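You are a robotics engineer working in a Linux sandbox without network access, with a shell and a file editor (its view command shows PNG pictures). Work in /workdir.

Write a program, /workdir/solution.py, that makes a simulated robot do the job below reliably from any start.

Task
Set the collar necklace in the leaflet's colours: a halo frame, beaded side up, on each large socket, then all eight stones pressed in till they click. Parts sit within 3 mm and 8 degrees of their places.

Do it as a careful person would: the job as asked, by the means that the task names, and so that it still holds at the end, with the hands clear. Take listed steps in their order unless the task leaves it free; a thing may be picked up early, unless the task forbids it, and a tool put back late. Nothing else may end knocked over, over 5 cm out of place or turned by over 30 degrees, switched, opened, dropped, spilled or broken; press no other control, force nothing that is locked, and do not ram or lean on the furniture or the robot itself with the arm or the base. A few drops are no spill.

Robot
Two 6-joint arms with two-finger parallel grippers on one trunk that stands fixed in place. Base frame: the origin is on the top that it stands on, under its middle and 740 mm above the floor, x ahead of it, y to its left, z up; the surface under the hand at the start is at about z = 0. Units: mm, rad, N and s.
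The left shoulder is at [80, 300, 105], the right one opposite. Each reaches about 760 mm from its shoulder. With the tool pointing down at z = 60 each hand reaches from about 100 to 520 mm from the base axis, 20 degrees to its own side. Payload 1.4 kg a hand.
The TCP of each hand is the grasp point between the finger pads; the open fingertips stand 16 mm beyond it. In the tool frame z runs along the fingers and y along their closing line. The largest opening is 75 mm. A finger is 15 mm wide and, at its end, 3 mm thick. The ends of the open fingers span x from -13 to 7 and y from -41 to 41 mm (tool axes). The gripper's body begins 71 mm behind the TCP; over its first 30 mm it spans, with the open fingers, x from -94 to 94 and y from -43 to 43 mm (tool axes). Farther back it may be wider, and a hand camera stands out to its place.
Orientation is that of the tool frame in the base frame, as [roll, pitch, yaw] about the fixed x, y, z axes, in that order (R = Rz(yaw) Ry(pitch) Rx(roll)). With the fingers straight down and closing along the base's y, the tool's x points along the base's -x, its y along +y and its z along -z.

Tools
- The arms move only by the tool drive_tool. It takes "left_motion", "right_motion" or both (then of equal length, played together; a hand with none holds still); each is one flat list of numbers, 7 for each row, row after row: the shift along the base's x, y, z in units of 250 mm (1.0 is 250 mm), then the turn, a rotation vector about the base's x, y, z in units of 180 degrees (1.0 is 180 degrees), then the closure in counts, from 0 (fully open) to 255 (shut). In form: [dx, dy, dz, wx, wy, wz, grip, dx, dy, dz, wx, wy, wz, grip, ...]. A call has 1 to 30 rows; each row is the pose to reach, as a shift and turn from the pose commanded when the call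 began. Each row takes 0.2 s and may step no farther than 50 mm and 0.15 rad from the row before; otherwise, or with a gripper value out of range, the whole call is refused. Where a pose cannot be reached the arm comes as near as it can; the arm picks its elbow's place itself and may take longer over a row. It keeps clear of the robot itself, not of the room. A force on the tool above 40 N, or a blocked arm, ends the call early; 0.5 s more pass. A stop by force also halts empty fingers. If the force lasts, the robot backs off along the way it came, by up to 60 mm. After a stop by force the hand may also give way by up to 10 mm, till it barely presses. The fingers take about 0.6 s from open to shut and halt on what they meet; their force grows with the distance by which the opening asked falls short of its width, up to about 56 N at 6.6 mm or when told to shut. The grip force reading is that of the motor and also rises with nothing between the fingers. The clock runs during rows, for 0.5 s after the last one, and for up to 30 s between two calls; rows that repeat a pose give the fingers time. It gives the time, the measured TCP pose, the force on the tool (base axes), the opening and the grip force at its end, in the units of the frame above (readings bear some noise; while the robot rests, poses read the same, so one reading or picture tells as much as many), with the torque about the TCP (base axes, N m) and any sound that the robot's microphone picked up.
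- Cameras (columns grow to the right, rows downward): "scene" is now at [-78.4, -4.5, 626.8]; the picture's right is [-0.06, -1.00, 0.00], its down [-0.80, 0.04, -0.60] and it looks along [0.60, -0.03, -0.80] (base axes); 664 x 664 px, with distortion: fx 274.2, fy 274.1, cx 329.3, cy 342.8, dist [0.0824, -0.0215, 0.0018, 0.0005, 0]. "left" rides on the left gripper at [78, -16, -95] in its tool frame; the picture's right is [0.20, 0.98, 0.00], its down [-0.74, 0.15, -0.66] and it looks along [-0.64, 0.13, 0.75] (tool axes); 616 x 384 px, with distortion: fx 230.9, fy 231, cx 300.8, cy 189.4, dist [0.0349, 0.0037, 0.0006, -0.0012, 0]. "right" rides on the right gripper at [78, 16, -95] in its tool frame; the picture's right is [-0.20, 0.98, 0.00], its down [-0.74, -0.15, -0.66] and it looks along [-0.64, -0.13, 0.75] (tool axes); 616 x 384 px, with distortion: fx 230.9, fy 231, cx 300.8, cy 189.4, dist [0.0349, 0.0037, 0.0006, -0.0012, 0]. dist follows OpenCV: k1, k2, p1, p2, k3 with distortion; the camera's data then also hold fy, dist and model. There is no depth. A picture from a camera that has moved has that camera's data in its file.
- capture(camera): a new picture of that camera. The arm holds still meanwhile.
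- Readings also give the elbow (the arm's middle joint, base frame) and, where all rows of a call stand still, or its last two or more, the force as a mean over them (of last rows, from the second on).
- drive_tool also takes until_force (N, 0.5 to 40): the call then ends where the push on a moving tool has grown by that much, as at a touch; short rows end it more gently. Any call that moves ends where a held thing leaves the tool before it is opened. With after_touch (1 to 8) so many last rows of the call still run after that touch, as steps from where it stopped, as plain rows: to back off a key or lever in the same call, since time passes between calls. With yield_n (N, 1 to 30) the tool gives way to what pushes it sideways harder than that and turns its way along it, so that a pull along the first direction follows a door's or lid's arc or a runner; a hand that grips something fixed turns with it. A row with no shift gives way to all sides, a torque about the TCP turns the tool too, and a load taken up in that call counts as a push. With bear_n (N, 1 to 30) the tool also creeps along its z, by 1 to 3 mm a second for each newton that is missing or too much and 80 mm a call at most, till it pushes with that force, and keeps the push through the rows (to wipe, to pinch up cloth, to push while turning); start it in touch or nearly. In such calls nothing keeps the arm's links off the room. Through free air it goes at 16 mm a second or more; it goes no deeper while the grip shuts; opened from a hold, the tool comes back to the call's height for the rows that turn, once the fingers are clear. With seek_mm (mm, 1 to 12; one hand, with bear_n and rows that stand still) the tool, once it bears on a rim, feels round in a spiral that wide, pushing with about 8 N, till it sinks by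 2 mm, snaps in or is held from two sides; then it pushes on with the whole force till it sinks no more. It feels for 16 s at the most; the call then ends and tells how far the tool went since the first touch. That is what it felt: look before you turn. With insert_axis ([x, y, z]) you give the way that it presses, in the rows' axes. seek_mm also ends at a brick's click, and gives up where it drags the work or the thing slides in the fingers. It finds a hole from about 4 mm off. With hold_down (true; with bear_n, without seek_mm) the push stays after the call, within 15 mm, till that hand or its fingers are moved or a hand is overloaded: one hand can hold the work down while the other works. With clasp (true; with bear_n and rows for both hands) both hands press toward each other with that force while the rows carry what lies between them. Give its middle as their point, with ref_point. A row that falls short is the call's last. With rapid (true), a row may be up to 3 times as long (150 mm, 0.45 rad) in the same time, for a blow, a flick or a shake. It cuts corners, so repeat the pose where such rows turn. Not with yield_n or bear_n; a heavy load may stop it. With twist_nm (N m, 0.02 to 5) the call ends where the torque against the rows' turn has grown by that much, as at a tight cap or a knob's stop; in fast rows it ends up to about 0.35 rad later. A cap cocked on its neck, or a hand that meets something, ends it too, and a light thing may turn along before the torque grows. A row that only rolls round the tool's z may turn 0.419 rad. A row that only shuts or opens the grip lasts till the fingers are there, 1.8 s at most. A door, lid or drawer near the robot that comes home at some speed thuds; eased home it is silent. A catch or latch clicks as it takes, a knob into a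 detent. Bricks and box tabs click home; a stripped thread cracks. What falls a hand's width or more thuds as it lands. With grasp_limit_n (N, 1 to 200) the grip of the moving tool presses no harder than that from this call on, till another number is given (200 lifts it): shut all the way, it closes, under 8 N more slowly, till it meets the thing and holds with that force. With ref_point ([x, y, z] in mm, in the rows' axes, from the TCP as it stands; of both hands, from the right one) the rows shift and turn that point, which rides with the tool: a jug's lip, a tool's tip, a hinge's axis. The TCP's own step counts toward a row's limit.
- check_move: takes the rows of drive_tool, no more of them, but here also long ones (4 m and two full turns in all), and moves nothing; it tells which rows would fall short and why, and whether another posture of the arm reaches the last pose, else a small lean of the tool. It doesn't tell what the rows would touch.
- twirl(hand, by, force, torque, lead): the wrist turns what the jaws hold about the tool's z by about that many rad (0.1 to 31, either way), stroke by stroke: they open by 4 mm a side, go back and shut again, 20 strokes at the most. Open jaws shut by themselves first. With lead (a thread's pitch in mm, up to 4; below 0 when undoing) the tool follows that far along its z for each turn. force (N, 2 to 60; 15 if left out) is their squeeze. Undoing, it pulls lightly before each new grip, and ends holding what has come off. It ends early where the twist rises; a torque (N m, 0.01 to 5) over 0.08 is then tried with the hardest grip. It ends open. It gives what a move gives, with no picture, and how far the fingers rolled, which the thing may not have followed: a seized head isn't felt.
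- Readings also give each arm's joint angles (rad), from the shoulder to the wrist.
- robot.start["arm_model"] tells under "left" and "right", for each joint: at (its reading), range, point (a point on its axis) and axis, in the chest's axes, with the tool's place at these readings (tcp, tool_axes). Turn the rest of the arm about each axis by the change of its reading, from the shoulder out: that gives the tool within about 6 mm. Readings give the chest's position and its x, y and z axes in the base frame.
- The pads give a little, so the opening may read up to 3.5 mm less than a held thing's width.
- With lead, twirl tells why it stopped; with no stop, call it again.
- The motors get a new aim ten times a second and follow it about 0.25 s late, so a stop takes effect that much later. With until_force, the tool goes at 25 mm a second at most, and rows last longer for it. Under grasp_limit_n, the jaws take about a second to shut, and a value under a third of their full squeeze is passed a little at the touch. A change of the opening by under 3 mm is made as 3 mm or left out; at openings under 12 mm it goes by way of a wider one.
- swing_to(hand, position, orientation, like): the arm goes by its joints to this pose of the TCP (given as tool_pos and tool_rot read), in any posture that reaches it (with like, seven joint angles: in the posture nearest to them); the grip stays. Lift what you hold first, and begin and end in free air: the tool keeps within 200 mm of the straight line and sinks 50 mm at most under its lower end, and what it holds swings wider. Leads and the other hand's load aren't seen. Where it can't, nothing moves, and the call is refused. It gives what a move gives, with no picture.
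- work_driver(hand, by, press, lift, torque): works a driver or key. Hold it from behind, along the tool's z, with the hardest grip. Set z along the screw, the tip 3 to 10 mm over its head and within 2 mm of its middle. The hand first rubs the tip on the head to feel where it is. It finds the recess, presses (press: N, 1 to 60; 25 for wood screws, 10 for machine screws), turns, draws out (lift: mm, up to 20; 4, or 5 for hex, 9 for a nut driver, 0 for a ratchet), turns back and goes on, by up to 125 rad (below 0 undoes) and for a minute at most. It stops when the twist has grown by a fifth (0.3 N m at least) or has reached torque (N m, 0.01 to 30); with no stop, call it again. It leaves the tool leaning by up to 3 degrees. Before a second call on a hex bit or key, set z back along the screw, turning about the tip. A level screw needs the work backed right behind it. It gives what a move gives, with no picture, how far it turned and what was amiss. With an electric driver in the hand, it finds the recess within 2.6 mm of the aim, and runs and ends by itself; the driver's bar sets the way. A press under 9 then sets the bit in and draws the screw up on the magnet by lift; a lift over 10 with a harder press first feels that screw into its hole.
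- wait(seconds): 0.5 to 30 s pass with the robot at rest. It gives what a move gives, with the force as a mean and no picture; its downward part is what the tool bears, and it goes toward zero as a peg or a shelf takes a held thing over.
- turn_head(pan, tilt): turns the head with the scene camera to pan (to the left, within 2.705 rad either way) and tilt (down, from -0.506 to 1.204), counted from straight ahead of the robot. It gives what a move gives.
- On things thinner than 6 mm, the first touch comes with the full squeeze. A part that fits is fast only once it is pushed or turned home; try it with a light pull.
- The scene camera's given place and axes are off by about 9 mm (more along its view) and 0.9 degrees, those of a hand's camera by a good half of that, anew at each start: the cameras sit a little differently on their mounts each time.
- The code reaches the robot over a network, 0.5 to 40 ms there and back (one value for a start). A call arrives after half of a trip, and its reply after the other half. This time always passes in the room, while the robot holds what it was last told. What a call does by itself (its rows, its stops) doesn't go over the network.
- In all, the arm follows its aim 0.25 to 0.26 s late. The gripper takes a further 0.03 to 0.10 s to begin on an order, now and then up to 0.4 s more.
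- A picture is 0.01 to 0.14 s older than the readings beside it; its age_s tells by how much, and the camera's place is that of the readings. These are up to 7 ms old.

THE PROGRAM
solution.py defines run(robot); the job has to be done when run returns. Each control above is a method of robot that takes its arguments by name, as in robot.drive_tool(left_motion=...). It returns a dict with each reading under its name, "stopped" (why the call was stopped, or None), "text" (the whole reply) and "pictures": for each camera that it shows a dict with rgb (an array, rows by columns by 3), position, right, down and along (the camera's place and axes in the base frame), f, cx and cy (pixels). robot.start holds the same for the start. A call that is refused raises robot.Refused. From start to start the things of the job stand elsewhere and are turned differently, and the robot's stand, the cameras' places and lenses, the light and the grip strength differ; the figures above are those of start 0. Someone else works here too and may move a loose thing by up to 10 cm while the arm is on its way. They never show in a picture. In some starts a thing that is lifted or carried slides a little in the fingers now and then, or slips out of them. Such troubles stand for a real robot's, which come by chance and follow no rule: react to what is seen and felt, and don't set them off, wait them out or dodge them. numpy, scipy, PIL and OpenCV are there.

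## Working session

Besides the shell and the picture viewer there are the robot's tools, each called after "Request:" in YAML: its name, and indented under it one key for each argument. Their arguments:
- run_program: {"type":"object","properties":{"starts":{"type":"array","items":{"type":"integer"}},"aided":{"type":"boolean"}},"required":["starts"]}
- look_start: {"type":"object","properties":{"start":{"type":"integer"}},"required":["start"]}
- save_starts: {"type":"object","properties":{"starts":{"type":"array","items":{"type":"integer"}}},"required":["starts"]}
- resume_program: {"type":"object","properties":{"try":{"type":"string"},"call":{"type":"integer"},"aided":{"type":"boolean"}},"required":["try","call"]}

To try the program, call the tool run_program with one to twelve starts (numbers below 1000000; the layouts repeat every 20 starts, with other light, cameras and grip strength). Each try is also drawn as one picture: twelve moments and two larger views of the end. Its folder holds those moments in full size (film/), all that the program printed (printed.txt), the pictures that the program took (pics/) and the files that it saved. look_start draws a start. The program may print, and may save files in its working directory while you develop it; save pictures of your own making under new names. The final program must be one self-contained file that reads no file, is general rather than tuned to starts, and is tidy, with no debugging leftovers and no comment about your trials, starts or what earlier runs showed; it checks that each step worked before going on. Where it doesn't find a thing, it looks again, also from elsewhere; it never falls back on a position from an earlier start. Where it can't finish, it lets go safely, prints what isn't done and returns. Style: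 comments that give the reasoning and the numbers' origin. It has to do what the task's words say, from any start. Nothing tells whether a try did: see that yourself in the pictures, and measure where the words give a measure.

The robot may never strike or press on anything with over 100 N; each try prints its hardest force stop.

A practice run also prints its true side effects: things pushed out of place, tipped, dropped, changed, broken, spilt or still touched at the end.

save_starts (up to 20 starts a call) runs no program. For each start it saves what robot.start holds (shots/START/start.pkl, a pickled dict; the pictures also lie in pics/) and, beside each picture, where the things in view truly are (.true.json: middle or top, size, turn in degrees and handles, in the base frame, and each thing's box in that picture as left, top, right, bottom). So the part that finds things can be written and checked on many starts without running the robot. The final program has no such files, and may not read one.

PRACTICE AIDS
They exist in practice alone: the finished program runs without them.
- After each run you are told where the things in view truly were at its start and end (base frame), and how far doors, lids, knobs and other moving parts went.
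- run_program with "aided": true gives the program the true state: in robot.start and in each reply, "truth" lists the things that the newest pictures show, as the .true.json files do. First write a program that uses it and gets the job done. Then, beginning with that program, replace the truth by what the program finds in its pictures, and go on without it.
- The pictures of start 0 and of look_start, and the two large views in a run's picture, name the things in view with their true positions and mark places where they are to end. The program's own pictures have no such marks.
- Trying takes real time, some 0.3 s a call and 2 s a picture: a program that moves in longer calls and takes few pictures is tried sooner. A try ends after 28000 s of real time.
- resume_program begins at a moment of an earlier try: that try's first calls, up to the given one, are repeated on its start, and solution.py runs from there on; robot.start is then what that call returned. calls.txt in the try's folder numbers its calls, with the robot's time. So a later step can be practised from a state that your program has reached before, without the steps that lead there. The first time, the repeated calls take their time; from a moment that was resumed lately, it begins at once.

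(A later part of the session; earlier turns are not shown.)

```bash
cd /workdir && cat src/20_model.py src/60_bench.py
```

```text
# ------------------------------------------------------- the kit's measures
# All in mm, measured by fitting these outlines to hand camera pictures. The job is worked in
# the board's frame: the origin on the table under its middle, x away from the robot.

BOARD_HALF = np.array([145.0, 250.0])
BOARD_Z, RIM_Z = 8.0, 12.0
POSTS = np.array([(20, 135), (20, 191), (-36, 191), (20, -135), (20, -191)], float)
POST_R, POST_Z, POST_SEAT = 5.73, 18.0, 15.1   # the white posts that the frames come on
HOLDERS = [(x, y, 6.38, 3.07) for x, y in [(-36, 135), (-92, 135), (-36, -135), (-36, -191), (-92, -135)]]
HOLDERS += [(x, y, 5.05, 2.24) for x, y in [(-92, 191), (-92, -191), (76, -135)]]   # x, y, radius, bore
HOLDER_Z = 14.5
RIM_WIDTH = 6.0
LEAFLET_X, LEAFLET_LEAN = 168.0, 31.5 * DEG     # its lower edge behind the board, and how it leans back

# The collar's frame has its origin in the middle of the neck ring; its sockets lie on two arcs
# towards -x, listed from +y to -y (from left to right for the robot).
COLLAR_ON_BOARD = (30.0, 0.0)
PLATE_Z, SOCKET_Z = 10.3, 14.0
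CLICK_DEPTH = 4.1                              # of a stud's tip under its socket's top, once home
NECK_R, BAND_R = 59.16, 66.74
LARGE_AT, LARGE_ARC, LARGE_LOBE = np.array([-54, -27, 0, 27, 54]) * DEG, 83.0, 16.66
MINI_AT, MINI_ARC, MINI_LOBE, STEM = np.array([-19, 0, 19]) * DEG, 118.0, 10.69, 7.28
SOCKETS = np.r_[-LARGE_ARC * heading(LARGE_AT), -MINI_ARC * heading(MINI_AT)] + SOCKET_Z * UP

RED, BLUE, WARM = np.array([1.0, 0, 0]), np.array([0, 0, 1.0]), np.array([0.7, 0.3, 0])

# A finger's outline as its camera sees it: tool x, distance outward from the pad, tool z. It runs
# down the far edge, over the tip and up the outside; the ends lead on into the gripper's body.
FINGER = np.array([[-50.86, 2.31, -35.0], [-6.38, -0.45, 14.39], [4.95, 0.47, 16.96],
                   [6.19, 2.72, 16.37], [6.31, 7.58, -11.45], [6.35, 22.81, -48.0]])
TIP = np.array([-0.5, 0.0, 16.9])              # the middle between the fingers' ends
# The gripper's body and the wrist, as tool x, half width and z. The fingers' roots and the camera's
# radius were measured by leaning the hand till it met the table; the rest is the robot's data.
BODY = np.array([(x, y, z) for x, half, z in ((-100, 43, -57), (-80, 43, -60), (-60, 43, -65), (-40, 43, -71),
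                                              (-10, 43, -71), (20, 43, -71), (20, 43, -101), (-94, 43, -101),
                                              (50, 15, -95), (-50, 45, -170), (45, 45, -170))
                 for y in np.linspace(-half, half, 7)])
CAMERA_R = 16.0


def placed(R, where, point=TIP):
    """The pose with axes R that has its point at where."""
    return pose(R, np.asarray(where, float) - R @ point)


def arc(centre, radius, first, last, z, count, inward=False):
    """Points and tangents of a level arc; its inside is the bright side unless inward."""
    a = np.linspace(first, last, count)
    points = np.r_[centre[:2], z] - radius * heading(a)
    return points, heading(a + (np.pi / 2 if inward else -np.pi / 2))


def joined(pieces):
    return [np.concatenate(column) for column in zip(*pieces)]


def collar_outline():
    middle = np.zeros(2)
    pieces = [arc(middle, NECK_R, -148 * DEG, 148 * DEG, PLATE_Z, 100, inward=True)]
    for s in (1, -1):
        pieces.append(arc(middle, BAND_R, s * 74 * DEG, s * 148 * DEG, PLATE_Z, 28))
        for k, first, last, count in ((2, -5, 165, 22), (1, 20, 85, 8), (0, 37, 58, 3)):
            pieces.append(arc(SOCKETS[2 + s * k], LARGE_LOBE, s * first * DEG, s * last * DEG, PLATE_Z, count))
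    for socket, a in zip(SOCKETS[5:], MINI_AT):
        pieces.append(arc(socket, MINI_LOBE, a - 120 * DEG, a + 120 * DEG, PLATE_Z, 20))
        for s in (1, -1):
            stem = -np.outer([101, 104, 107], heading(a)) + s * STEM * heading(a + np.pi / 2) + PLATE_Z * UP
            pieces.append((stem, np.tile(-s * heading(a), (3, 1))))
    return joined(pieces)


def board_marks():
    """The fixed white rings and posts, with the colour channel that shows each best."""
    pieces = []
    for x, y, radius, bore in HOLDERS:
        pieces.append((*arc((x, y), radius, 0, 330 * DEG, HOLDER_Z, 12), np.tile(RED, (12, 1))))
        pieces.append((*arc((x, y), bore, 0, 315 * DEG, HOLDER_Z, 8, inward=True), np.tile(RED, (8, 1))))
    for post in POSTS:
        pieces.append((*arc(post, POST_R, 0, 330 * DEG, POST_Z, 12), np.tile(BLUE, (12, 1))))
    return joined(pieces)


def board_sides(eye):
    """The rim's top edges that stand against the table as seen from eye."""
    pieces = [(np.zeros((0, 3)),) * 3]
    for k in range(4):
        out, along = heading(k * np.pi / 2), heading((k - 1) * np.pi / 2)
        middle = out * BOARD_HALF[k % 2] + RIM_Z * UP
        if (middle - eye) @ out > 0:
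            points = middle + np.outer(np.linspace(-0.96, 0.96, 30) * BOARD_HALF[1 - k % 2], along)
            pieces.append((points, np.tile(along, (30, 1)), np.tile(WARM, (30, 1))))
    return joined(pieces)


COLLAR_EDGE, BOARD_MARKS = collar_outline(), board_marks()


def on_collar(xy, margin=0.0):
    """Whether points of the collar's frame lie over its plate, widened by margin."""
    x, y = np.moveaxis(np.asarray(xy)[..., :2], -1, 0)
    r, a = np.hypot(x, y), np.abs(np.arctan2(y, -x))
    inside = (r > NECK_R - margin) & (r < np.where(a < 62 * DEG, 92, BAND_R) + margin) & (a < 152 * DEG)
    for k, socket in enumerate(SOCKETS):
        inside |= np.hypot(x - socket[0], y - socket[1]) < (LARGE_LOBE if k < 5 else MINI_LOBE) + margin
    for b in MINI_AT:
        inside |= (np.abs(y * np.cos(b) - x * np.sin(b)) < STEM + margin) & (x < 0) & (r > 90) & (r < MINI_ARC)
    return inside


def finger_points(outline, side, opening):
    return (outline + [0, opening / 2, 0]) * [1, side, 1]


def finger_edges(opening, eye):
    """Points and tangents of both fingers' outlines in the tool's frame."""
    pieces = []
    for side in (1, -1):
        corners = finger_points(FINGER, side, opening)
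        for k, count in enumerate((30, 3, 2, 14, 24)):
            # The pad's far edge is an outline only while the camera sees that pad.
            if k < 2 and opening / 2 - side * eye[1] < 2:
                continue
            a, b = corners[k:k + 2]
            margin = 0.08 if count > 3 else 0.3
            pieces.append((a + np.outer(np.linspace(margin, 1 - margin, count), b - a),
                           np.tile(side * unit(b - a), (count, 1))))
    return joined(pieces)


def hide_hand(view, opening):
    """Blank the gripper in a view that is posed in the tool's frame."""
    view.blank(np.array([[x, y, z] for x in (14, 20) for y in (-52, 52) for z in (-68, -100)]))
    pad = np.array([[-27, 0, -10], [6, 0, -11]])
    root = np.array([[-75, 0, -62], [10, 0, -62], [11, 26, -56], [6, 26, -80], [-60, 26, -62]])
    for side in (1, -1):
        view.blank(finger_points(np.r_[FINGER[1:5], pad], side, opening))
        view.blank(finger_points(np.r_[FINGER[[0, 4, 5]], pad, root], side, opening))
    view.clear = cv2.erode(view.clear, np.ones((3, 3), np.uint8))


def fit_mount(view, opening, nominal):
    """The camera's true pose in the tool's frame, from the fingers that it sees."""
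    information = np.diag(1 / np.array([6, 6, 6, 0.4 * DEG, 0.4 * DEG, 0.4 * DEG]) ** 2)
    view.T = nominal
    for reach in (22, 14, 8, 4, 2, 1.5):
        points, tangents = finger_edges(opening, view.eye)
        offset, slope, step = view.edges(points, tangents, (0.3, 0.2, 0.5), reach)
        rows = -twist_rows(points, slope, view.eye)[step > 0]
        view.T = nudge(view.T, robust_step(rows, offset[step > 0], information, gap(nominal, view.T), reach)[0])
    return view.T

# ----------------------------------------------------- looking and travelling

CARRY_Z = 38.0            # fingertips in transit: a held stone clears one on the rim by 7 mm and can't fall far
YAWS = np.arange(-180, 180, 15) * DEG


def raised(T, z):
    """T lifted till its fingertips are at least at z."""
    return pose(T[:3, :3], T[:3, 3] + max(z - apply(T, TIP)[2], 0) * UP)


class Bench:
    """Both arms and what is known of the things before them."""

    def __init__(self, robot):
        self.robot = robot
        # Till the board is found, take it to lie straight ahead; that does for parking the arms.
        self.board, self.collar = flat_pose(320, 0, 0), np.r_[COLLAR_ON_BOARD, 0]
        self.arms = [Arm(robot, side, self.board) for side in ("left", "right")]
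        self.out = list(self.arms)          # the arms that aren't parked
        self.loose = []                     # the parts that are still to be set
        self.frames, self.stones = {}, {}   # the colours that are set, by socket
        self.clicked = {}                   # whether it clicked, for each socket that a stone was left in
        self.held = None                    # the part in a hand, in that tool's frame
        self.last_seen = None               # the place of the part that is being worked on
        self.setbacks = 0
        self.rng = np.random.default_rng(0)

    @property
    def parts(self):
        """All parts that lie or sit somewhere."""
        return (self.loose + [self.seated(k, FRAME, colour) for k, colour in self.frames.items()]
                + [self.seated(k, LARGE if k < 5 else MINI, colour) for k, colour in self.stones.items()])

    def seated(self, k, shape, colour):
        foot = PLATE_Z if shape is FRAME else SOCKET_Z - CLICK_DEPTH
        return Part(shape, colour, np.r_[self.socket(k)[:2], foot + shape.foot], UP)

    def socket(self, k):
        return apply(flat_pose(*self.collar), SOCKETS[k])

    def ground(self, without=None):
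        # The head's mast stands at the base's origin; each arm's foot on a flush plate 200 mm long.
        base = np.linalg.inv(self.board)
        robot_parts = [(*base[:2, 3], 55, 700)]
        for arm in self.arms:
            robot_parts += [(*arm.foot[:2], 52, 150)] + [(*arm.foot[:2] + y * base[:2, 1], 48, 0.5) for y in (-68, 68)]
        return Ground(self.collar, robot_parts, [p for p in self.parts if p is not without])

    def look(self, arm):
        """Take a picture with a hand's camera, and place it, the arm and the collar by it."""
        view = arm.capture()
        for other in self.arms:
            other.hide(view, *((2, 46) if other is arm else ()))
        parts = self.parts + ([self.held.moved(arm.tool)] if self.held else [])
        view.hidden = [(p.middle, p.shape.radius + (0 if p.shape is FRAME else 1.5)) for p in parts if not on_post(p)]
        collar = locate(arm, view, self.collar, (1, 1, DEG))
        if collar is not None:
            self.collar = collar
        event('view',T=view.T,side=arm.side,mount=arm.mount,opening=arm.opening,collar=self.collar,placed=view.placed,tag=getattr(self,'tag',''),held=self.held and vars(self.held)|{'shape':self.held.shape.name})  #dbg
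        return view

    def overview(self):
        """Park the arms and find board and collar with the head's camera; gives its view."""
        for arm in list(self.out):
            self.park(arm)
        pan, tilt = self.robot.start["head pan, tilt"]
        for turn in ((0, 0), (0.12, 0), (-0.12, 0.05), (0, -0.12)):
            if any(turn):
                self.robot.turn_head(pan=pan + turn[0], tilt=min(tilt + turn[1], 1.2))
            found = find_board(self.robot.capture(camera="scene")["pictures"]["scene"])
            if found:
                break
        else:
            raise Trouble("the head's camera doesn't show the board with the collar")
        board, view, collar = found
        shift = gap(board, self.board)
        if norm(shift[:3]) + 300 * abs(shift[5]) > 10:
            self.board, self.loose = board, []
            for arm in self.arms:
                arm.forget(board)
        if norm((collar - self.collar) * [1, 1, 100]) > 3:
            self.collar = collar
        for arm in self.arms:
            arm.hide(view)
        return view

    def cramp(self, arm, T):
        """How far the hand comes into the zones round the feet and the mast where the robot may hold it back."""
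        hand = apply(T, np.r_[arm.body, [TIP]])[:, :2]
        zones = [(other.foot[:2], 125) for other in self.arms] + [(np.linalg.inv(self.board)[:2, 3], 135)]
        return max(radius - norm(hand - middle).min() for middle, radius in zones)

    def strain(self, arm, T):
        """The cost of a pose for an arm: near its limits or the robot, stretched out or across the other's side."""
        across = apply(self.board, T[:3, 3])[1] * (-1 if arm.side == "left" else 1)
        q = arm.solve(T) if across < 260 and norm(T[:2, 3] - arm.foot[:2]) < 620 else None
        # Folded by more than 148 degrees, the arm comes near itself.
        if q is None or arm.room(q) < 2 * DEG or q[2] > 148 * DEG:
            return np.inf
        return (max(1 - arm.room(q) / (12 * DEG), 0) + 2 * max(q[2] - 2.0, 0) + 0.25 * abs(q[5])
                + max(across, 0) / 150 + max(across - 150, 0) / 40 + max(self.cramp(arm, T) - 20, 0) / 50)

    def reachable(self, arm, T):
        """Whether the robot lets a hand come down to a pose, with 5 mm to spare towards the nearest foot."""
        foot = min((other.foot for other in self.arms), key=lambda foot: norm(foot - T[:3, 3]))
        if self.cramp(arm, T) < 0 and norm(T[:3, 3] - arm.foot) < norm(T[:3, 3] - foot) + 200:
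            return True
        spare = nudge(T, np.r_[5 * unit((foot - T[:3, 3]) * [1, 1, 0]), 0, 0, 0])
        path = [arm.solve(goal) for goal in (placed(down(0), self.hub(arm, 90)), raised(T, 60), spare)]
        if any(q is None for q in path):
            return False
        path = [(arm.q + path[0]) / 2, path[0], (path[0] + path[1]) / 2, *path[1:]]
        return len(path) not in arm.held_back(path)

    def cheapest(self, options, extra):
        """Of (cost, (arm, pose, ...)) pairs, the cheapest in reach once the slow extra(arm, pose, ...) is added.

        After setbacks the costs are shaken a little, so that what failed isn't tried just so again.
        """
        best = np.inf, None
        options = [(cost + 0.3 * min(self.setbacks, 4) * self.rng.random(), option) for cost, option in options]
        for cost, option in sorted(options, key=lambda pair: pair[0]):
            if cost >= best[0]:
                break
            cost += extra(*option)
            if cost < best[0] and self.reachable(*option[:2]):
                best = cost, option
        return best

    def hub(self, arm, z):
        """A place in the open, ahead of an arm and towards the robot's middle."""
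        return arm.foot + 290 * unit([1, -0.5 if arm.side == "left" else 0.5, 0]) @ self.board[:3, :3] + z * UP

    def park(self, arm):
        """Draw an arm back beside its own foot, out of the other's way and the head camera's."""
        out = 1 if arm.side == "left" else -1
        goal = np.linalg.inv(self.board) @ placed(down(0.2 * out, -25 * DEG), arm.pivots[0] * [1, 1, 0]
                                                  + [185, 35 * out, 125])
        self.sweep(arm, goal)
        self.out.remove(arm)

    def travel(self, arm, goal, opening=None):
        """Bring a hand to goal. Only one arm at a time is out over the board."""
        for other in list(self.out):
            if other is not arm:
                self.park(other)
        self.out = [arm]
        self.sweep(arm, goal, opening)

    def sweep(self, arm, goal, opening=None, pace=30.0):
        """Lift the hand, take it round whatever is in the way, and let it down to goal."""
        ground, here = self.ground(), arm.tool
        if apply(here, TIP)[2] < CARRY_Z - 6:
            arm.move(raised(here, CARRY_Z), pace=9)
            here = arm.tool
        over = raised(goal, CARRY_Z)
        hub = self.hub(arm, max(55, min(apply(here, TIP)[2], apply(over, TIP)[2])))
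        halfway = placed(here[:3, :3], apply(over, TIP)), placed(over[:3, :3], apply(here, TIP))
        best = np.inf, None
        for via in ([], halfway[:1], halfway[1:], [placed(down(0), hub)],
                    [placed(here[:3, :3], hub), placed(over[:3, :3], hub)], [raised(here, 100), raised(over, 100)]):
            path = arm.route(list(via) + [over], pace)
            if path:
                poses = [arm.true(q)[0] for q in path]
                points = np.array([apply(T, np.r_[arm.body, [TIP]]) for T in poses])
                depth = max(min(ground.depth(points, 8), 3), ground.depth(points, 3))
                if depth < 4 and max(self.cramp(arm, T) for T in poses) > 0:
                    depth = 4 if arm.held_back(path[::-(len(path) // 30 + 1)][::-1]) else depth
                best = min(best, (depth, path), key=lambda pair: pair[0])
                if depth < 0:
                    break
        note('travel',arm.side,apply(goal,TIP),'depth',best[0],len(via))  #dbg
        arm.play(best[1] if best[0] < 6 else None, opening)
        if over[2, 3] > goal[2, 3] + 0.5:
            arm.move(goal)

    def viewpoint(self, point, arms, height, slant, earlier):
        """An arm, a pose and an opening with which its camera sees point well: at that slant, from a new side."""
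        ground, options = self.ground(), []
        # The camera sees best a little behind the fingertips; if need be it looks between them.
        stances = (0, 0.45 * height - 5, 20), (1.0, -25, 75), (1.7, -65, 75), (2.5, -110, 75)
        for arm, yaw, lean, (cost, ahead, opening) in product(arms, YAWS, (0, -15, -30, 20), stances):
            T = placed(down(yaw, lean * DEG), np.r_[point[:2], height] + ahead * heading(yaw))
            sight = unit(apply(T, arm.mount[:3, 3]) - point)
            cost += sum(2.5 * max(1 - norm(sight - unit(v.eye - point)) / 0.75, 0) for v in earlier)
            cost += abs(tilt_of(sight) - slant) / (30 * DEG) + self.blindness(point, yaw) + 0.6 * (arm not in self.out)
            options.append((cost, (arm, T, opening)))
        return self.cheapest(options, lambda arm, T, opening: ground.crowding(arm, T, 0, opening)
                             + self.strain(arm, T))[1]

    def blindness(self, point, yaw):
        """The cost of looking from point away from the collar, whose edges place a picture best."""
        away = point[:2] - self.collar[:2]
        return 0.5 * (1 + heading(yaw)[:2] @ unit(away)) * min(norm(away) / 150, 1)

    def views_of(self, point, count, height, slant=25 * DEG, arms=None, earlier=()):
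        """Up to count new views of point, each from another side, with the fingertips at that height."""
        views = []
        for _ in range(count):
            found = self.viewpoint(point, arms or self.arms, height, slant, [*earlier, *views])
            if found:
                self.travel(*found)
                views.append(self.look(found[0]))
        return views
```

```bash
cd /workdir && cat src/80_hands.py
```

```text
# ----------------------------------------------------------- picking and placing

# Leaning by -50 degrees the hand meets the table with its camera, by +37 with its fingers' roots.
LEANS = np.array([-48, -44, -38, -30, -20, -10, 0, 10, 20, 26, 31, 35]) * DEG
FINE_YAWS = np.arange(-180, 180, 5) * DEG
CLEARANCE = 9.0            # by which the fingers open wider than a part
RAKE = 50.0                # by which a part that can't be gripped is pushed along
# Where room is short the hand stands aside, as far as its 12 mm pads allow, or opens less: cost, shift, clearance.
STANCES = sorted((cost + more, aside, clearance) for cost, aside in ((0, 0), (1, -2.7), (1.5, 2.3), (2.5, -5))
                 for more, clearance in ((0, CLEARANCE), (1.5, 5.0)))


@dataclass
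class Grip:
    arm: Arm
    R: np.ndarray          # the tool's axes
    point: np.ndarray      # where in the tool's frame the part's middle is to be
    opening: float


def pitch_of(axis, yaw):
    """How far an axis leans towards yaw."""
    return np.arctan2(axis @ heading(yaw), axis[2])


def wrapped(angle):
    return (angle + np.pi) % (2 * np.pi) - np.pi


def tilt_cost(tilt):
    """The cost of letting go of a stone at that tilt, by the turns that it will still need.

    From its centre of mass: under 12 degrees it stands up, under 65 it comes to rest on stud and
    rim, under 97 on its rim, and beyond that on its dome.
    """
    return np.interp(abs(wrapped(tilt)) / DEG, (0, 8, 14, 35, 55, 88, 97, 110), (0, 1, 4, 4, 5.5, 7, 10, 20))


def righted(R, axis):
    """R turned the shortest way till axis, given in its frame, points up."""
    turn = np.cross(R @ axis, UP)
    return rot(unit(turn) * tilt_of(R @ axis)) @ R


class Hands(Stock):
    """Taking parts up and setting them down."""

    def __init__(self, robot):
        super().__init__(robot)
        self.failed = []           # the places and grips of picks that didn't work

    def arm_cost(self, arm, T):
        """The cost of working at a pose, for the arm and for its camera."""
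        yaw = np.arctan2(-T[0, 1], T[1, 1])
        return self.blindness(T[:3, 3], yaw) + self.strain(arm, T) + self.strain(arm, raised(T, CARRY_Z)) / 10

    def room_cost(self, ground, arm, T, shape):
        cost = ground.crowding(arm, T, 2 * shape.radius, 2 * shape.radius + CLEARANCE)
        return cost if np.isinf(cost) else cost + self.arm_cost(arm, T)

    def grip_at(self, ground, part, arm, R):
        """The cost and the best grip on a part's rim with the tool's axes R."""
        # The tips reach 1.4 mm past the middle of a rim that is in line with them, and so stay clear
        # of a frame under the stone; a rim that lies across them needs twice that. They are longer
        # on the camera's side, so the part is taken a little towards it.
        bite = 2.0 if part.shape is FRAME else 1.4 + 1.4 * abs(part.axis @ R[:, 0])
        width, least, best = 2 * part.shape.radius, np.inf, None
        for cost, aside, clearance in STANCES:
            if cost >= least:
                break
            point = TIP + [1.7 + aside, 0, 0.2 * aside - bite]
            fingers = apply(placed(R, part.middle, point), finger_cloud(width, width + clearance))
            lift = max((ground.support(fingers) - fingers[:, 2]).max() + 0.2, 0)
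            if lift < bite:
                grip = Grip(arm, R, point - lift * R[2], width + clearance)
                cost += 1.5 * lift + ground.crowding(arm, placed(R, part.middle, grip.point), width, grip.opening)
                if cost < least:
                    least, best = cost, grip
        return least + (self.arm_cost(arm, placed(R, part.middle, best.point)) if best else 0), best

    def plan_grip(self, part, extra):
        """The cost and the best grip on a part, given extra(arm, yaw, lean) as the cost of what is to follow."""
        ground, options = self.ground(without=part), []
        failed = [grip for place, grip in self.failed if norm(place - part.centre) < 12]
        for yaw, lean in product(FINE_YAWS, LEANS):
            R = down(yaw, lean)
            # The pads turn a part square to them only if it is nearly so; else it can just be moved.
            askew = abs(np.arcsin(part.axis @ R[:, 1]))
            for arm in self.arms:
                cost = min((askew / (9 * DEG)) ** 2, 6 + 3 * askew) + abs(lean) / (20 * DEG) + extra(arm, yaw, lean)
                cost += sum(max(3 - 5 * norm((grip.R - R).ravel()), 0) for grip in failed if grip.arm is arm)
                options.append((cost + 0.3 * (arm not in self.out), (arm, placed(R, part.middle))))
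        cost, option = self.cheapest(options, lambda arm, T: self.grip_at(ground, part, arm, T[:3, :3])[0])
        grip = option and self.grip_at(ground, part, option[0], option[1][:3, :3])[1]
        note('grip',part,cost,option and (option[0].side,round(np.arctan2(-grip.R[0,1],grip.R[1,1])/DEG),round(np.arcsin(grip.R[2,0])/DEG),round(float(grip.point[0]),1),round(float(16.9-grip.point[2]),1),round(grip.opening-2*part.shape.radius)))  #dbg
        return cost, grip

    def plan_seat(self, arm, held, k):
        """The cost and the tool's axes with which arm best sets a held part on socket k."""
        ground, goal = self.ground(), self.seated(k, held.shape, held.colour).centre
        options = [(0.0, (arm, placed(righted(down(yaw), held.axis), goal, held.centre))) for yaw in YAWS]
        cost, option = self.cheapest(options, lambda arm, T: self.room_cost(ground, arm, T, held.shape))
        return cost, option and option[1][:3, :3]

    def steer(self, arm, point, target, tolerance, look=None):
        """Bring a point of the tool to target(), and check by the camera (by look, if given).

        The tolerance is along the camera's heading, along the closing line and in height. Each
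        trim lands about 0.7 mm at random, so it takes some tries, and the later ones may be less good.
        """
        seen, blocked, far, short = False, 0, 0, 0.0
        for tries in range(28):
            T = arm.tool
            miss, side = target() + short * UP - apply(T, point), unit(T[:3, 1] * [1, 1, 0])
            off = norm(np.array([np.cross(side, UP), side, UP]) @ miss / tolerance)
            if off < 1.2 + max(tries - 8, 0) / 7:
                if seen:
                    note('steer',tries,miss)  #dbg
                    return
                (look or self.look)(arm)
                seen = True
                continue
            seen, far = False, far + (norm(miss) > 5)
            if far > 4:
                break
            if norm(miss) > 5:
                arm.move(pose(T[:3, :3], T[:3, 3] + miss), pace=6)
            else:
                arm.trim(point, miss)
            sunk = (apply(T, point) - apply(arm.tool, point))[2]
            blocked += miss[2] < -0.4 and sunk < -0.3 * miss[2] and arm.straining
            if blocked == 2:
                # The hand stands on something. A little short of the aim will do, more won't.
                arm.relax()
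                blocked, short = 0, (apply(arm.tool, point) - target())[2] + 0.3
                note('blocked',short,arm.reply[arm.side+'_contact_force'])  #dbg
                if short > 2.3:
                    raise Trouble(f"the {arm.side} hand meets something {short:.1f} mm over its aim")
        raise Trouble(f"the {arm.side} hand stays {norm(miss):.1f} mm off its aim")

    def sight(self, arm, part, doubt=1.0):
        """Find a part again in a new picture, where errors of the hand's place cancel."""
        patch = Patch(self.look(arm), part.middle)
        found = fit_part(part, [patch], patch.shifts(doubt * np.array([1, 1, 0.35])), rounds=8)
        note('sight',found.centre-part.centre,found.score,part.score)  #dbg
        if found.score < 0.05 or norm(found.centre - part.centre) > 2.5 * doubt:
            self.loose.remove(part)
            raise Trouble(f"the {part} isn't where it was")
        part.centre = found.centre

    def gauge(self, arm):
        """Measure the held part's place between the fingers, which centre it but may let it slide."""
        if arm.empty:
            raise Trouble(f"the {self.held} isn't between the fingers")
        view = copy(self.look(arm))
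        view.T = arm.mount
        patch = Patch(view, self.held.middle)
        found = fit_part(self.held, [patch], patch.shifts((1.5, 0.3, 0.5)), rounds=9)
        free = fit_part(found, [patch], patch.shifts((1, 0.5, 0.5)), [(0, 0.2, 0)])  #dbg
        note('gauge',found.centre,found.centre-self.held.centre,found.score,'w',arm.opening,'free',free.centre-found.centre,np.cross(found.axis,free.axis)/DEG,free.score)  #dbg
        self.held = found

    def pick(self, part, grip):
        arm = grip.arm
        self.failed.append((part.centre, grip))
        self.tag = 'pick'  #dbg
        over = part.top + 5 - apply(placed(grip.R, part.middle, grip.point), finger_cloud(0, 0))[:, 2].min()
        self.travel(arm, placed(grip.R, part.middle + (over + 3) * UP, grip.point), grip.opening)
        self.sight(arm, part, 2.0)
        self.steer(arm, grip.point, lambda: part.middle + over * UP, (1.5, 1.2, 3))
        arm.move(placed(grip.R, part.middle + 2.5 * UP, grip.point), pace=5)
        self.sight(arm, part)
        # A stone on its stud tips if one finger reaches it much before the other.
        self.steer(arm, grip.point, lambda: part.middle, (1.5, 0.8 if part.shape is FRAME else 0.45, 0.5),
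                   lambda arm: self.sight(arm, part))
        held = part.moved(np.linalg.inv(arm.tool))
        arm.close()
        self.loose.remove(part)
        axis = unit(held.axis * [1, abs(held.axis[1]) > np.sin(20 * DEG), 1])
        self.held = replace(held, axis=axis, centre=held.middle * [1, 0, 1] + axis * part.shape.rim / 2)
        self.gauge(arm)
        arm.move(raised(arm.tool, CARRY_Z), pace=6)
        self.gauge(arm)
        self.failed.pop()

    def let_go(self, arm):
        """Take the push off, open the fingers and draw them up. Gives the part as it was left."""
        arm.send([arm.q + np.clip(arm.order - arm.q, -FRICTION / 2, FRICTION / 2)] * 2)
        part, self.held = self.held.moved(arm.tool), None
        arm.release(2 * part.shape.radius + CLEARANCE)
        arm.move(raised(arm.tool, CARRY_Z), pace=5)
        return part

    def set_down(self, arm, k):
        """Stand the held part on a free spot of the mat, handy for socket k; as upright as the hand can lean."""
        ground, held = self.ground(), self.held
        self.tag = 'down'  #dbg
        fitter = min(self.arms, key=lambda a: norm(a.foot - self.socket(k)))
        spots = grid_points(range(-120, 111, 10), range(-220, 221, 10)) * [1, 1, 0] + BOARD_Z * UP
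        spots = spots[ground.height(spots, int(held.shape.radius) + 12) <= BOARD_Z]
        spots = spots[norm(spots[:, None] - apply(flat_pose(*self.collar), SOCKETS)).min(1) > 45]
        costs = (sum(np.maximum(np.abs(norm(spots - a.foot) - 300) - 50, 0) / 40 for a in (arm, fitter))
                 + norm(spots - self.socket(2)) / 200 + 0.5 * (ground.height(spots, 32) > BOARD_Z))
        needed, hull = -pitch_of(down(0) @ held.axis, 0), held.hull
        options = []
        for cost, spot in sorted(zip(costs, spots), key=lambda pair: pair[0])[:60:5]:
            for lean in {np.clip(needed, min(most, 0), max(most, 0)) for most in LEANS}:
                for yaw in YAWS[::2]:
                    R = down(yaw, lean)
                    options.append((cost + tilt_cost(tilt_of(R @ held.axis)) + abs(lean) / (40 * DEG),
                                    (arm, placed(R, spot, hull[np.argmin(hull @ R[2])]))))
        cost, option = self.cheapest(options, lambda arm, T: self.room_cost(ground, arm, T, held.shape))
        if option is None:
            raise Trouble(f"there is no room to set the {held} down")
        R = option[1][:3, :3]
        lowest = hull[np.argmin(hull @ R[2])]
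        spot = apply(option[1], lowest)
        note('down',spot,cost,needed/DEG,tilt_of(R@held.axis)/DEG)  #dbg
        self.travel(arm, placed(R, spot + 8 * UP, lowest))
        self.gauge(arm)
        self.steer(arm, lowest, lambda: spot + 2 * UP, (4, 4, 1.2))
        arm.lower(lowest, 5)
        self.look(arm)
        note('touch',apply(arm.tool,lowest)-spot)  #dbg
        self.loose.append(self.let_go(arm))

    def plan_rake(self, part):
        """The cost and the best push that takes a part into the open: arm, first and last pose, opening.

        With the far pad of a wide open hand, the hand itself is over the part's goal from the start.
        Shut fingers can also lean sideways, which lets the other arm reach across.
        """
        ground, options = self.ground(without=part), []
        floor, radius = ground.support(part.middle), part.shape.radius
        margin = max(m for m in range(int(radius)) if ground.height(part.middle, m) <= floor + 1 or m == 0)
        styles = [(66, 0)] + [(0, roll * DEG) for roll in (-26, -13, 0, 13, 26)]
        for yaw, side in product(FINE_YAWS, (1, -1)):
            way = side * heading(yaw + np.pi / 2)
            if ground.height(part.middle + np.outer(np.arange(5, RAKE + 6, 5), way), margin).max() > floor + 1:
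                continue
            # The part's goal should be clear of the robot and of walls, and handy for the nearer arm.
            goal = part.middle + (RAKE - 5) * way
            handy = abs(min(norm(goal - arm.foot) for arm in self.arms) - 300) / 30
            handy += sum(ground.height(goal, room) > floor + 1 for room in (12, 20)) + 9 * (not ground.open(goal))
            for (opening, roll), lean, aside in product(styles, LEANS[2:-1], (1, -2, -5, -8)):
                # The finger comes down 5 mm behind the part; shut fingers are 6 mm thick.
                tip = part.middle + ((opening / 2 or -3) - radius - 5) * way
                tip[2] = floor + 2.5 + 6 * abs(np.sin(lean)) + 3 * abs(np.sin(roll))
                first = placed(rot(roll * heading(yaw)) @ down(yaw, lean), tip, TIP + [aside, 0, 0])
                cost = handy + (abs(lean) + abs(roll)) / (20 * DEG) + (aside / 6) ** 2
                options += [(cost, (arm, first, nudge(first, np.r_[RAKE * way, 0, 0, 0]), opening)) for arm in self.arms]

        def room(arm, first, last, opening):
            cost = 0.0
            for T in (first, (first + last) / 2, last):
                cost += ground.crowding(arm, T, opening, opening) / 2 if np.isfinite(cost) else 0
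            return cost if np.isinf(cost) else cost + self.arm_cost(arm, first) + self.strain(arm, last) / 2

        return self.cheapest(options, room)

    def rake(self, part, arm, first, last, opening):
        """Push a part along. It may roll, so it has to be looked for afterwards."""
        self.tag = 'rake'  #dbg
        note('rake',arm.side,apply(first,TIP),apply(last,TIP),first[:3,2],opening)  #dbg
        self.travel(arm, raised(first, part.top + 10), opening)
        self.steer(arm, TIP, lambda: apply(raised(first, part.top + 6), TIP), (1.2, 1.2, 3))
        self.steer(arm, TIP, lambda: apply(first, TIP), (1.2, 2, 0.8))
        self.loose.remove(part)
        self.last_seen = part.centre + (last - first)[:3, 3]
        arm.move(last, pace=4)
        arm.move(raised(arm.tool, CARRY_Z), pace=6)

    def aim(self, arm, k, foot, offset, tolerance):
        """Hold foot just over socket k, where the shoulder's arc will take it down to the socket's middle."""
        arc = arm.levers(foot)[:, 1]
        self.steer(arm, foot, lambda: self.socket(k) + offset + 1.5 * UP + 3 * arc / arc[2] * [1, 1, 0], tolerance)

    def carry(self, arm, k):
        """Take the held part over socket k, after a look at what is there."""
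        # The pads give by up to 3.5 mm.
        if not -4.5 < arm.opening - 2 * self.held.shape.radius < 1.0:
            raise Trouble(f"the fingers are {arm.opening:.1f} mm apart, so they don't hold the {self.held} by its rim")
        R = self.plan_seat(arm, self.held, k)[1]
        if R is None:
            raise Trouble(f"the {arm.side} hand has no room at socket {k + 1}")
        self.tag = 'seat'  #dbg
        if self.held.shape is LARGE:
            # With the hand a little past it, the camera sees the frame clear of the stone.
            past = placed(R, self.socket(k) + 14 * UP - 22 * unit(R[:, 0] * [1, 1, 0]), self.held.foot)
            self.travel(arm, past if np.isfinite(self.room_cost(self.ground(), arm, past, LARGE))
                        else placed(R, self.socket(k) + 35 * UP, self.held.foot))
            self.check_frames([self.look(arm)], [k])
        self.travel(arm, placed(R, self.socket(k) + 12 * UP, self.held.foot))
        self.gauge(arm)

    def check_frames(self, views, sockets):
        """Make sure that the frames on these sockets still lie there, as far as the views show them."""
        ground = Ground(self.collar, [])
        for k in sockets:
            place = self.seated(k, FRAME, None).centre
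            frame = recognise_frame(views, place, ground)
            if best_views(views, place) and not (frame and norm((frame.centre - place)[:2]) < 3.5):
                self.last_seen = place
                raise Trouble(f"the {self.frames.pop(k)} frame doesn't lie on socket {k + 1}")

    def find_socket(self, arm, k, rim, least):
        """Let the held part down on socket k, trying to and fro, till its foot is least under the socket's top.

        rim is the foot's height there when it has missed. One camera can't tell a part that has slid
        out of the fingers from one that has slid along them, but a stop above rim does.
        """
        ahead, clicks = unit(-arm.tool[:3, 0] * [1, 1, 0]), arm.clicks
        for offset in (0, 0, 1.2, -1.2, 0, 2.2, -2.2):
            foot = self.held.foot
            self.aim(arm, k, foot, offset * ahead, (0.5, 0.5, 1.0))
            arm.lower(foot, 8.5)
            self.gauge(arm)
            place = apply(arm.tool, self.held.foot) - self.socket(k)
            note('frame down' if self.held.shape is FRAME else 'stud down',k,offset,place)  #dbg
            if arm.clicks > clicks or place[2] < -least and norm(place[:2]) < 2.5:
                return
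            sight = self.held.middle - arm.mount[:3, 3]
            self.held.centre -= sight / (arm.tool[:3, :3] @ sight)[2] * np.clip(place[2] - rim - 0.6, 0, 1.5)
            arm.move(placed(arm.tool[:3, :3], self.socket(k) + 4 * UP, self.held.foot), pace=4)
        raise Trouble(f"the {self.held} doesn't find socket {k + 1}")

    def seat_frame(self, arm, k):
        """Lay the held frame over socket k. Its hole leaves 1.8 mm all round; the plate lies 3.7 mm lower."""
        self.carry(arm, k)
        self.find_socket(arm, k, 0.0, 1.9)
        self.frames[k] = self.let_go(arm).colour
        self.check_frames([self.look(arm)], [k])

    def seat_stone(self, arm, k):
        """Set the held stone's stud into the funnel of socket k and press till it clicks."""
        self.carry(arm, k)
        clicks = arm.clicks
        # A stud's round tip stops 0.7 mm under the socket's top on its rim, and 2.6 mm in its funnel.
        self.find_socket(arm, k, -0.7, 1.6)
        if arm.clicks == clicks:
            arm.press(self.held.foot, (12, 18, 22))
        colour, shape = self.held.colour, self.held.shape
        self.clicked[k] = arm.clicks > clicks
        if self.clicked[k]:
            self.stones[k] = colour
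        self.let_go(arm)
        if not self.clicked[k]:
            # Held a little askew or too deep, a stone doesn't go home; let go, it can right itself.
            self.loose.append(Part(shape, colour, self.socket(k) + (shape.foot - 2.8) * UP, UP))
            self.press_home(self.loose[-1], k)

    def press_home(self, stone, k):
        """Press on the dome of a stone that stands in socket k with the shut fingertips."""
        ground, crown = self.ground(without=stone), stone.centre + stone.shape.dome * UP
        self.tag = 'top'  #dbg
        options = [(abs(lean) / 8 + 0.6 * (arm not in self.out), (arm, placed(down(yaw, lean * DEG), crown)))
                   for arm in self.arms for yaw in YAWS for lean in (0, -10, 10)]
        chosen = self.cheapest(options, lambda arm, T: self.room_cost(ground, arm, T, MINI))[1]
        if chosen is None:
            raise Trouble(f"no hand reaches socket {k + 1}")
        arm, T = chosen
        self.travel(arm, raised(T, crown[2] + 8), 2 * stone.shape.radius + CLEARANCE)
        self.sight(arm, stone)
        if norm((stone.centre - self.socket(k))[:2]) > 2.5:
            raise Trouble(f"the {stone} doesn't stand in socket {k + 1}")
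        arm.set_fingers(0)
        clicks = arm.clicks
        self.aim(arm, k, TIP, (crown[2] - SOCKET_Z + 1) * UP, (1.0, 0.7, 1.0))
        arm.lower(TIP, 7)
        note('top down',apply(arm.tool,TIP)-crown)  #dbg
        arm.press(TIP, (12, 18, 24, 30))
        self.clicked[k] = arm.clicks > clicks
        if not self.clicked[k]:
            raise Trouble(f"the {stone} doesn't click into socket {k + 1}")
        self.loose.remove(stone)
        self.stones[k] = stone.colour
        arm.move(raised(arm.tool, CARRY_Z), pace=5)
```

```bash
cd /workdir && cat src/70_stock.py src/90_job.py
```

```text
# ------------------------------------------------------------- taking stock

KIT = Counter({FRAME: 5, LARGE: 5, MINI: 3})


def grid_points(xs, ys):
    return np.array([(x, y, 10.0) for x in xs for y in ys])


class Stock(Bench):
    """Finding the parts."""

    @property
    def missing(self):
        return KIT - Counter(part.shape for part in self.parts)

    def survey(self, points):
        """Views from close above that show each point's surroundings twice."""
        views = []
        for arm in sorted(self.arms, key=lambda arm: arm not in self.out):
            mine = [p for p in points if min(self.arms, key=lambda a: norm(a.foot - p)) is arm]
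            if mine and arm.untaught:
                # The arm's readings are still centimetres off; the collar is the landmark to begin on.
                views += self.views_of(self.socket(2), 2, 65, arms=[arm])
                if arm.untaught:
                    continue
            while mine:
                point = mine.pop(int(np.argmin(norm(np.array(mine) - arm.tool[:3, 3]))))
                around = point + 25 * heading(np.arange(4) * np.pi / 2)
                earlier = [v for v in views if v.placed and norm(v.eye - point) < 235 and v.sees(around).all()]
                if len(earlier) < 2:
                    views += self.views_of(point, 1, 55, arms=[arm], earlier=earlier)
        return views

    def inspect(self, part):
        """Measure a part afresh from three sides, slantwise to show its tilt; None if there is none at its place."""
        self.tag = 'close'  #dbg
        views, ground = self.views_of(part.middle, 3, CARRY_Z, 40 * DEG), self.ground(without=part)
        if part.shape is FRAME:
            return recognise_frame(views, part.centre, ground)
        stone = recognise_stone(views, part.middle, ground)
        note('inspect',part,part.centre,'->',stone and (str(stone),stone.centre,round(tilt_of(stone.axis)/DEG),round(float(stone.score),2)))  #dbg
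        return stone if stone and stone.score > 0.2 and self.vacant(stone, part) else None

    def vacant(self, part, without=None):
        """Whether a newly found part is neither a known one nor one of the board's white rings."""
        taken = [(p.middle, p.shape.radius) for p in self.parts
                 if p is not without and (p.shape is FRAME) == (part.shape is FRAME)]
        if part.shape is not FRAME and part.colour not in STONES:
            taken += [((x, y, HOLDER_Z - 3), r) for x, y, r, _ in HOLDERS] + [((*p, POST_Z - 3), POST_R) for p in POSTS]
        return all(norm(part.middle - middle) > radius for middle, radius in taken)

    def search(self, views, low, high):
        """Recognise anew all loose parts between the corners low and high."""
        old = [p for p in self.loose if (p.centre[:2] > low).all() and (p.centre[:2] < high).all()]
        self.loose = [p for p in self.loose if p not in old]
        ground = self.ground()
        likely = [p.centre for p in old if p.shape is FRAME] + [np.r_[post, POST_Z - 0.6] for post in POSTS]
        likely += [self.seated(k, FRAME, None).centre for k in range(5)]
        for point in likely + [point for _, point in hints(views, ground, low, high)[0][:12]]:
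            if self.missing[FRAME] and self.vacant(Part(FRAME, None, point, UP)):
                frame = recognise_frame(views, point, ground)
                if frame and not on_post(frame):
                    frame = self.inspect(frame)
                if frame and self.vacant(frame):
                    self.loose.append(frame)

        ground, doubtful = self.ground(), []
        likely = [p.middle for p in old if p.shape is not FRAME] + [self.socket(k) + 3 * UP for k in self.clicked]
        for point in likely + [point for _, point in hints(views, ground, low, high)[1][:20]]:
            if any(norm(point[:2] - p.middle[:2]) < p.shape.radius + 2
                   for p in self.parts + doubtful if p.shape is not FRAME):
                continue
            stone = recognise_stone(views, point, ground)
            if stone and stone.score > 0.12 and self.vacant(stone):
                close = [v for v in best_views(views, point) if norm(v.eye - point) < 250]
                note('candidate',stone,stone.centre,tilt_of(stone.axis)/DEG,stone.score,len(close))  #dbg
                if stone.colour in STONES and stone.score > 0.3 and len(close) > 1:
                    self.loose.append(stone)
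                else:
                    # Few and far views fit anything, so their score says less.
                    stone.score *= (2 + len(close)) / 6
                    doubtful.append(stone)
        for stone in sorted(doubtful, key=lambda stone: -stone.score)[:8]:
            if self.missing[LARGE] or self.missing[MINI]:
                stone = self.inspect(stone)
                if stone and self.missing[stone.shape]:
                    self.loose.append(stone)
        note('stock',*[f'{p}{p.centre.round()}{tilt_of(p.axis)/DEG:.0f}' for p in self.loose])  #dbg

    def take_stock(self, near=None):
        """Look for what is missing: round near, then on the board, then wherever a hand reaches."""
        self.tag = 'survey'  #dbg
        if near is not None:
            views = self.survey(near * [1, 1, 0] + grid_points((-60, 60), (-60, 60)))
            self.search(views + self.views_of(near, 1, 55), near[:2] - 115, near[:2] + 115)
        areas = grid_points((-190, -80, 30, 130), range(-240, 241, 120)), \
            grid_points(range(-300, 141, 110), range(-360, 361, 90))
        for points in areas:
            if self.missing:
                self.tag = 'survey'  #dbg
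                scene = self.overview()
                views = self.survey(points[self.ground().open(points)])
                self.search([scene] + views, np.array([-400, -430]), np.array([LEAFLET_X, 430]))

    def pattern(self):
        """The leaflet's colours for frames and stones, once they agree with the parts at hand."""
        panel, ground = apply(LEAFLET, PANEL), self.ground()
        options = [(back / 40 + abs(yaw) / 30 + 0.5 * (arm not in self.out),
                    (arm, placed(down(yaw * DEG, lean * DEG), np.r_[panel[:2], 55] - back * heading(yaw * DEG))))
                   for arm in self.arms for back in (115, 145, 175, 205) for yaw in range(-30, 31, 15)
                   for lean in (-22, -30)]
        readings, colours = [], None
        for _ in range(4):
            chosen = self.cheapest(options, lambda arm, T: ground.crowding(arm, T, 75, 75) + self.strain(arm, T))[1]
            if chosen is None:
                break
            options = [(cost, o) for cost, o in options if norm(o[1][:3, 3] - chosen[1][:3, 3]) > 20]
            self.travel(*chosen, opening=75)
            self.tag = 'leaflet'  #dbg
            readings += filter(None, [read_leaflet(self.look(chosen[0]))])
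            if not readings:
                continue
            misfits = [{name: sum(r[i][name] for r in readings) for name in names} for i, names in enumerate(readings[0])]
            colours = [min(misfit, key=misfit.get) for misfit in misfits]
            # The parts show their colours better than the print, so each must find a place in the pattern.
            at_hand = [part.colour for part in self.parts if part.colour]
            costs = np.reshape([[misfit.get(name, 1e3) - min(misfit.values()) for misfit in misfits] for name in at_hand],
                               (len(at_hand), len(misfits)))
            rows, places = linear_sum_assignment(costs)
            for row, place in zip(rows, places):
                if costs[row, place] < 0.2 * len(readings):
                    colours[place] = at_hand[row]
            if costs[rows, places].sum() == 0:
                break
        if colours is None:
            raise Trouble("the leaflet can't be read")
        return colours[:5], colours[5:]


# ------------------------------------------------------------------- the job

TRIES = 12            # grips on parts of one colour without filling a socket; an overturned stone takes four
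SETBACKS = 40


class Job(Hands):
    """Deciding what to do next."""

    def __init__(self, robot):
        super().__init__(robot)
        self.colours = None       # of the frames and of the stones, from the leaflet
        self.tries = Counter()    # by colour, since a socket was last filled with it
        self.presses = Counter()  # by socket, since a stone was last taken out of it
        self.raked = []           # the places that parts were to be pushed away from
        self.unfound = 0          # how many parts the last search left missing
        self.checked = set()      # the sockets that have had their last look
        self.stuck = 0            # tries at setting down what the hand holds

    def wanted(self):
        """The sockets to fill, with their colours; for stones only once no frame is left to be laid."""
        frames = [(k, colour) for k, colour in enumerate(self.colours[0]) if k not in self.frames]
        stones = [(k, colour) for k, colour in enumerate(self.colours[1])
                  if k not in self.stones and (k >= 5 or k in self.frames)]
        frames, stones = ([(k, colour) for k, colour in places if self.tries[colour] < TRIES]
                          for places in (frames, stones))
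        return frames or stones

    def socket_under(self, part):
        """The empty socket of its colour in which a loose part stands already, if there is one."""
        done, colours = (self.frames, self.colours[0]) if part.shape is FRAME else (self.stones, self.colours[1])
        for k, colour in enumerate(colours):
            if k not in done and colour == part.colour and (part.shape is not LARGE or k in self.frames):
                off = part.centre - self.seated(k, part.shape, colour).centre
                height, tilt = (1.2, 6) if part.shape is FRAME else (3.0, 15)
                if norm(off[:2]) < 2.3 and abs(off[2]) < height and tilt_of(part.axis) < tilt * DEG:
                    return k
        return None

    def in_the_way(self, part):
        """Whether a part lies where another one, or the fingers round it, must go."""
        if self.socket_under(part) is not None:
            return False
        return any(norm((part.centre - self.socket(k))[:2]) < part.shape.radius + (12 if k in self.frames or k >= 5 else 22)
                   for k in range(8) if k not in self.stones)

    def next_task(self):
        """The part to take next and its socket, which is None if it is only to be moved or turned over."""
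        for part in self.loose:
            if self.tries[part.colour] < TRIES and (part.colour is None or self.in_the_way(part)):
                return part, None
        # Parts of one colour go to their sockets without crossing over; what has failed often waits.
        wanted = self.wanted()
        costs = np.reshape([[norm(p.centre - self.socket(k)) ** 2 + 1e7 * (p.colour != colour) for p in self.loose]
                            for k, colour in wanted], (len(wanted), len(self.loose)))
        tasks = [(self.loose[column], wanted[row][0]) for row, column in zip(*linear_sum_assignment(costs))
                 if costs[row, column] < 1e7]
        return min(tasks, key=lambda task: self.tries[task[0].colour] // 4, default=(None, None))

    def handle(self, part, k):
        """Take a part one step on: to its socket if one grip does it, else upright to a handy spot."""
        self.last_seen = part.centre
        if not on_post(part):
            found = self.inspect(part)
            self.loose.remove(part)
            if found is None:
                raise Trouble(f"the {part} isn't where it was")
            self.loose.append(found)
            if found.colour != part.colour:
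                return
            part = found
        note('== handle',part,part.centre,tilt_of(part.axis)/DEG,'->',k)  #dbg
        under = self.socket_under(part)
        if under is not None:
            if part.shape is FRAME or self.clicked.get(under):
                self.loose.remove(part)
                (self.frames if part.shape is FRAME else self.stones)[under] = part.colour
                return
            self.presses[under] = (self.presses[under] + 1) % 3
            if self.presses[under]:
                return self.press_home(part, under)
            k = None
        if k is not None and tilt_of(part.axis) < 8 * DEG:
            seats = {}

            def seating(arm, yaw, lean):
                if abs(lean) > (11 if part.shape is FRAME else 21) * DEG:
                    return np.inf
                if (arm, lean) not in seats:
                    axis = down(0, lean)[2]
                    held = replace(part, axis=axis, centre=TIP + [1.7, 0, -1.4] + axis * part.shape.rim / 2)
                    seats[arm, lean] = self.plan_seat(arm, held, k)[0]
                return seats[arm, lean]

            cost, grip = self.plan_grip(part, seating)
            if cost < 9:
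                self.pick(part, grip)
                return (self.seat_frame if part.shape is FRAME else self.seat_stone)(grip.arm, k)

        def righting(arm, yaw, lean):
            needed = wrapped(lean - pitch_of(part.axis, yaw))
            return min(tilt_cost(last - needed) + abs(last) / (25 * DEG)
                       for last in (0, np.clip(needed, LEANS[1], LEANS[-2]), np.clip(needed, LEANS[0], LEANS[-1])))

        cost, grip = self.plan_grip(part, righting)
        # Wedged between a wall and the arm's own foot, a part has to be pushed into the open first.
        cost -= 0.6 * tilt_cost(tilt_of(part.axis))
        if cost > 7.5:
            self.retire()
            effort, push = self.plan_rake(part)
            note('rake?',effort,cost)  #dbg
            if effort < cost + 5 - 5 * sum(norm(place - part.centre) < 15 for place in self.raked):
                self.raked.append(part.centre)
                return self.rake(part, *push)
        if grip is None:
            raise Trouble(f"no hand can get at the {part}")
        self.pick(part, grip)
        self.set_down(grip.arm, 2 if k is None else k)

    def unload(self):
        """Set down what a setback has left in the hand; failing that, let go of it just over the ground."""
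        arm = self.out[0]
        self.last_seen = apply(arm.tool, self.held.centre)
        self.stuck += 1
        if not arm.empty and self.stuck < 3:
            self.set_down(arm, 2)
        else:
            if not arm.empty and self.stuck < 4:
                hull = self.held.moved(arm.tool).hull
                arm.move(nudge(arm.tool, np.r_[0, 0, min(self.ground().depth(hull) + 2, 0), 0, 0, 0]), pace=5)
            self.let_go(arm)
        self.stuck = 0

    def look_over(self):
        """Check the finished sockets. A stone that doesn't show there counts as missing again."""
        sockets = sorted(set(self.stones) - self.checked)
        self.checked.update(sockets)
        self.tag = 'check'  #dbg
        views, ground = self.survey([self.socket(k) for k in sockets]), Ground(self.collar, [])
        for k in sockets:
            stone = self.seated(k, LARGE if k < 5 else MINI, self.stones[k])
            found = recognise_stone(views, stone.middle, ground)
            note('check',k,found and (str(found),found.centre-stone.centre,round(tilt_of(found.axis)/DEG),round(float(found.score),2)))  #dbg
            if not (found and found.colour == stone.colour and found.score > 0.1 and norm(found.centre - stone.centre) < 3):
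                print(f"The {stone} doesn't show in socket {k + 1}.")
                self.last_seen = stone.centre
                del self.stones[k]

    def step(self):
        """Do the next thing; False once nothing is left that could be done."""
        if self.held:
            self.unload()
        if sum(self.missing.values()) > self.unfound:
            self.take_stock(self.last_seen)
        self.unfound = sum(self.missing.values())
        self.colours = self.colours or self.pattern()
        part, k = self.next_task()
        if part:
            done = len(self.frames) + len(self.stones)
            self.tries[part.colour] += 1
            self.handle(part, k)
            if len(self.frames) + len(self.stones) > done:
                self.tries[part.colour] = 0
        elif self.wanted():
            # What is wanted isn't at hand: search again from other sides, and doubt what no socket wants.
            for colour in {colour for _, colour in self.wanted()}:
                self.tries[colour] += 4
            surplus = Counter(p.colour for p in self.parts) - Counter(sum(self.colours, []))
            self.loose, self.unfound = [p for p in self.loose if p.colour not in surplus], 0
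            raise Trouble("a part is missing")
        elif set(self.stones) - self.checked:
            self.look_over()
        else:
            return False
        return True

    def retire(self):
        """Leave the hands empty and clear of the work."""
        if self.held:
            self.unload()
        for arm in list(self.out):
            self.park(arm)

    def persist(self, action, patience):
        """Repeat action while it gives True or fails, up to so many setbacks."""
        while patience:
            try:
                if not action():
                    return
            except (Trouble, self.robot.Refused, np.linalg.LinAlgError) as trouble:
                print(f"Setback: {trouble}.")
                note('!! ',trouble)  #dbg
                self.setbacks, patience = self.setbacks + 1, patience - 1
                for arm in self.out:
                    arm.relax()

    def report(self):
        undone = [f"the frame on socket {k + 1}" for k in range(5) if k not in self.frames]
        undone += [f"the stone in socket {k + 1}" for k in range(8) if k not in self.stones]
        print(f"Not done: {', '.join(undone)}." if undone else "All five frames are laid and all eight stones have clicked.")


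def run(robot):
    job = Job(robot)
    job.persist(job.step, SETBACKS)
    job.persist(job.retire, 5)
    job.report()
```

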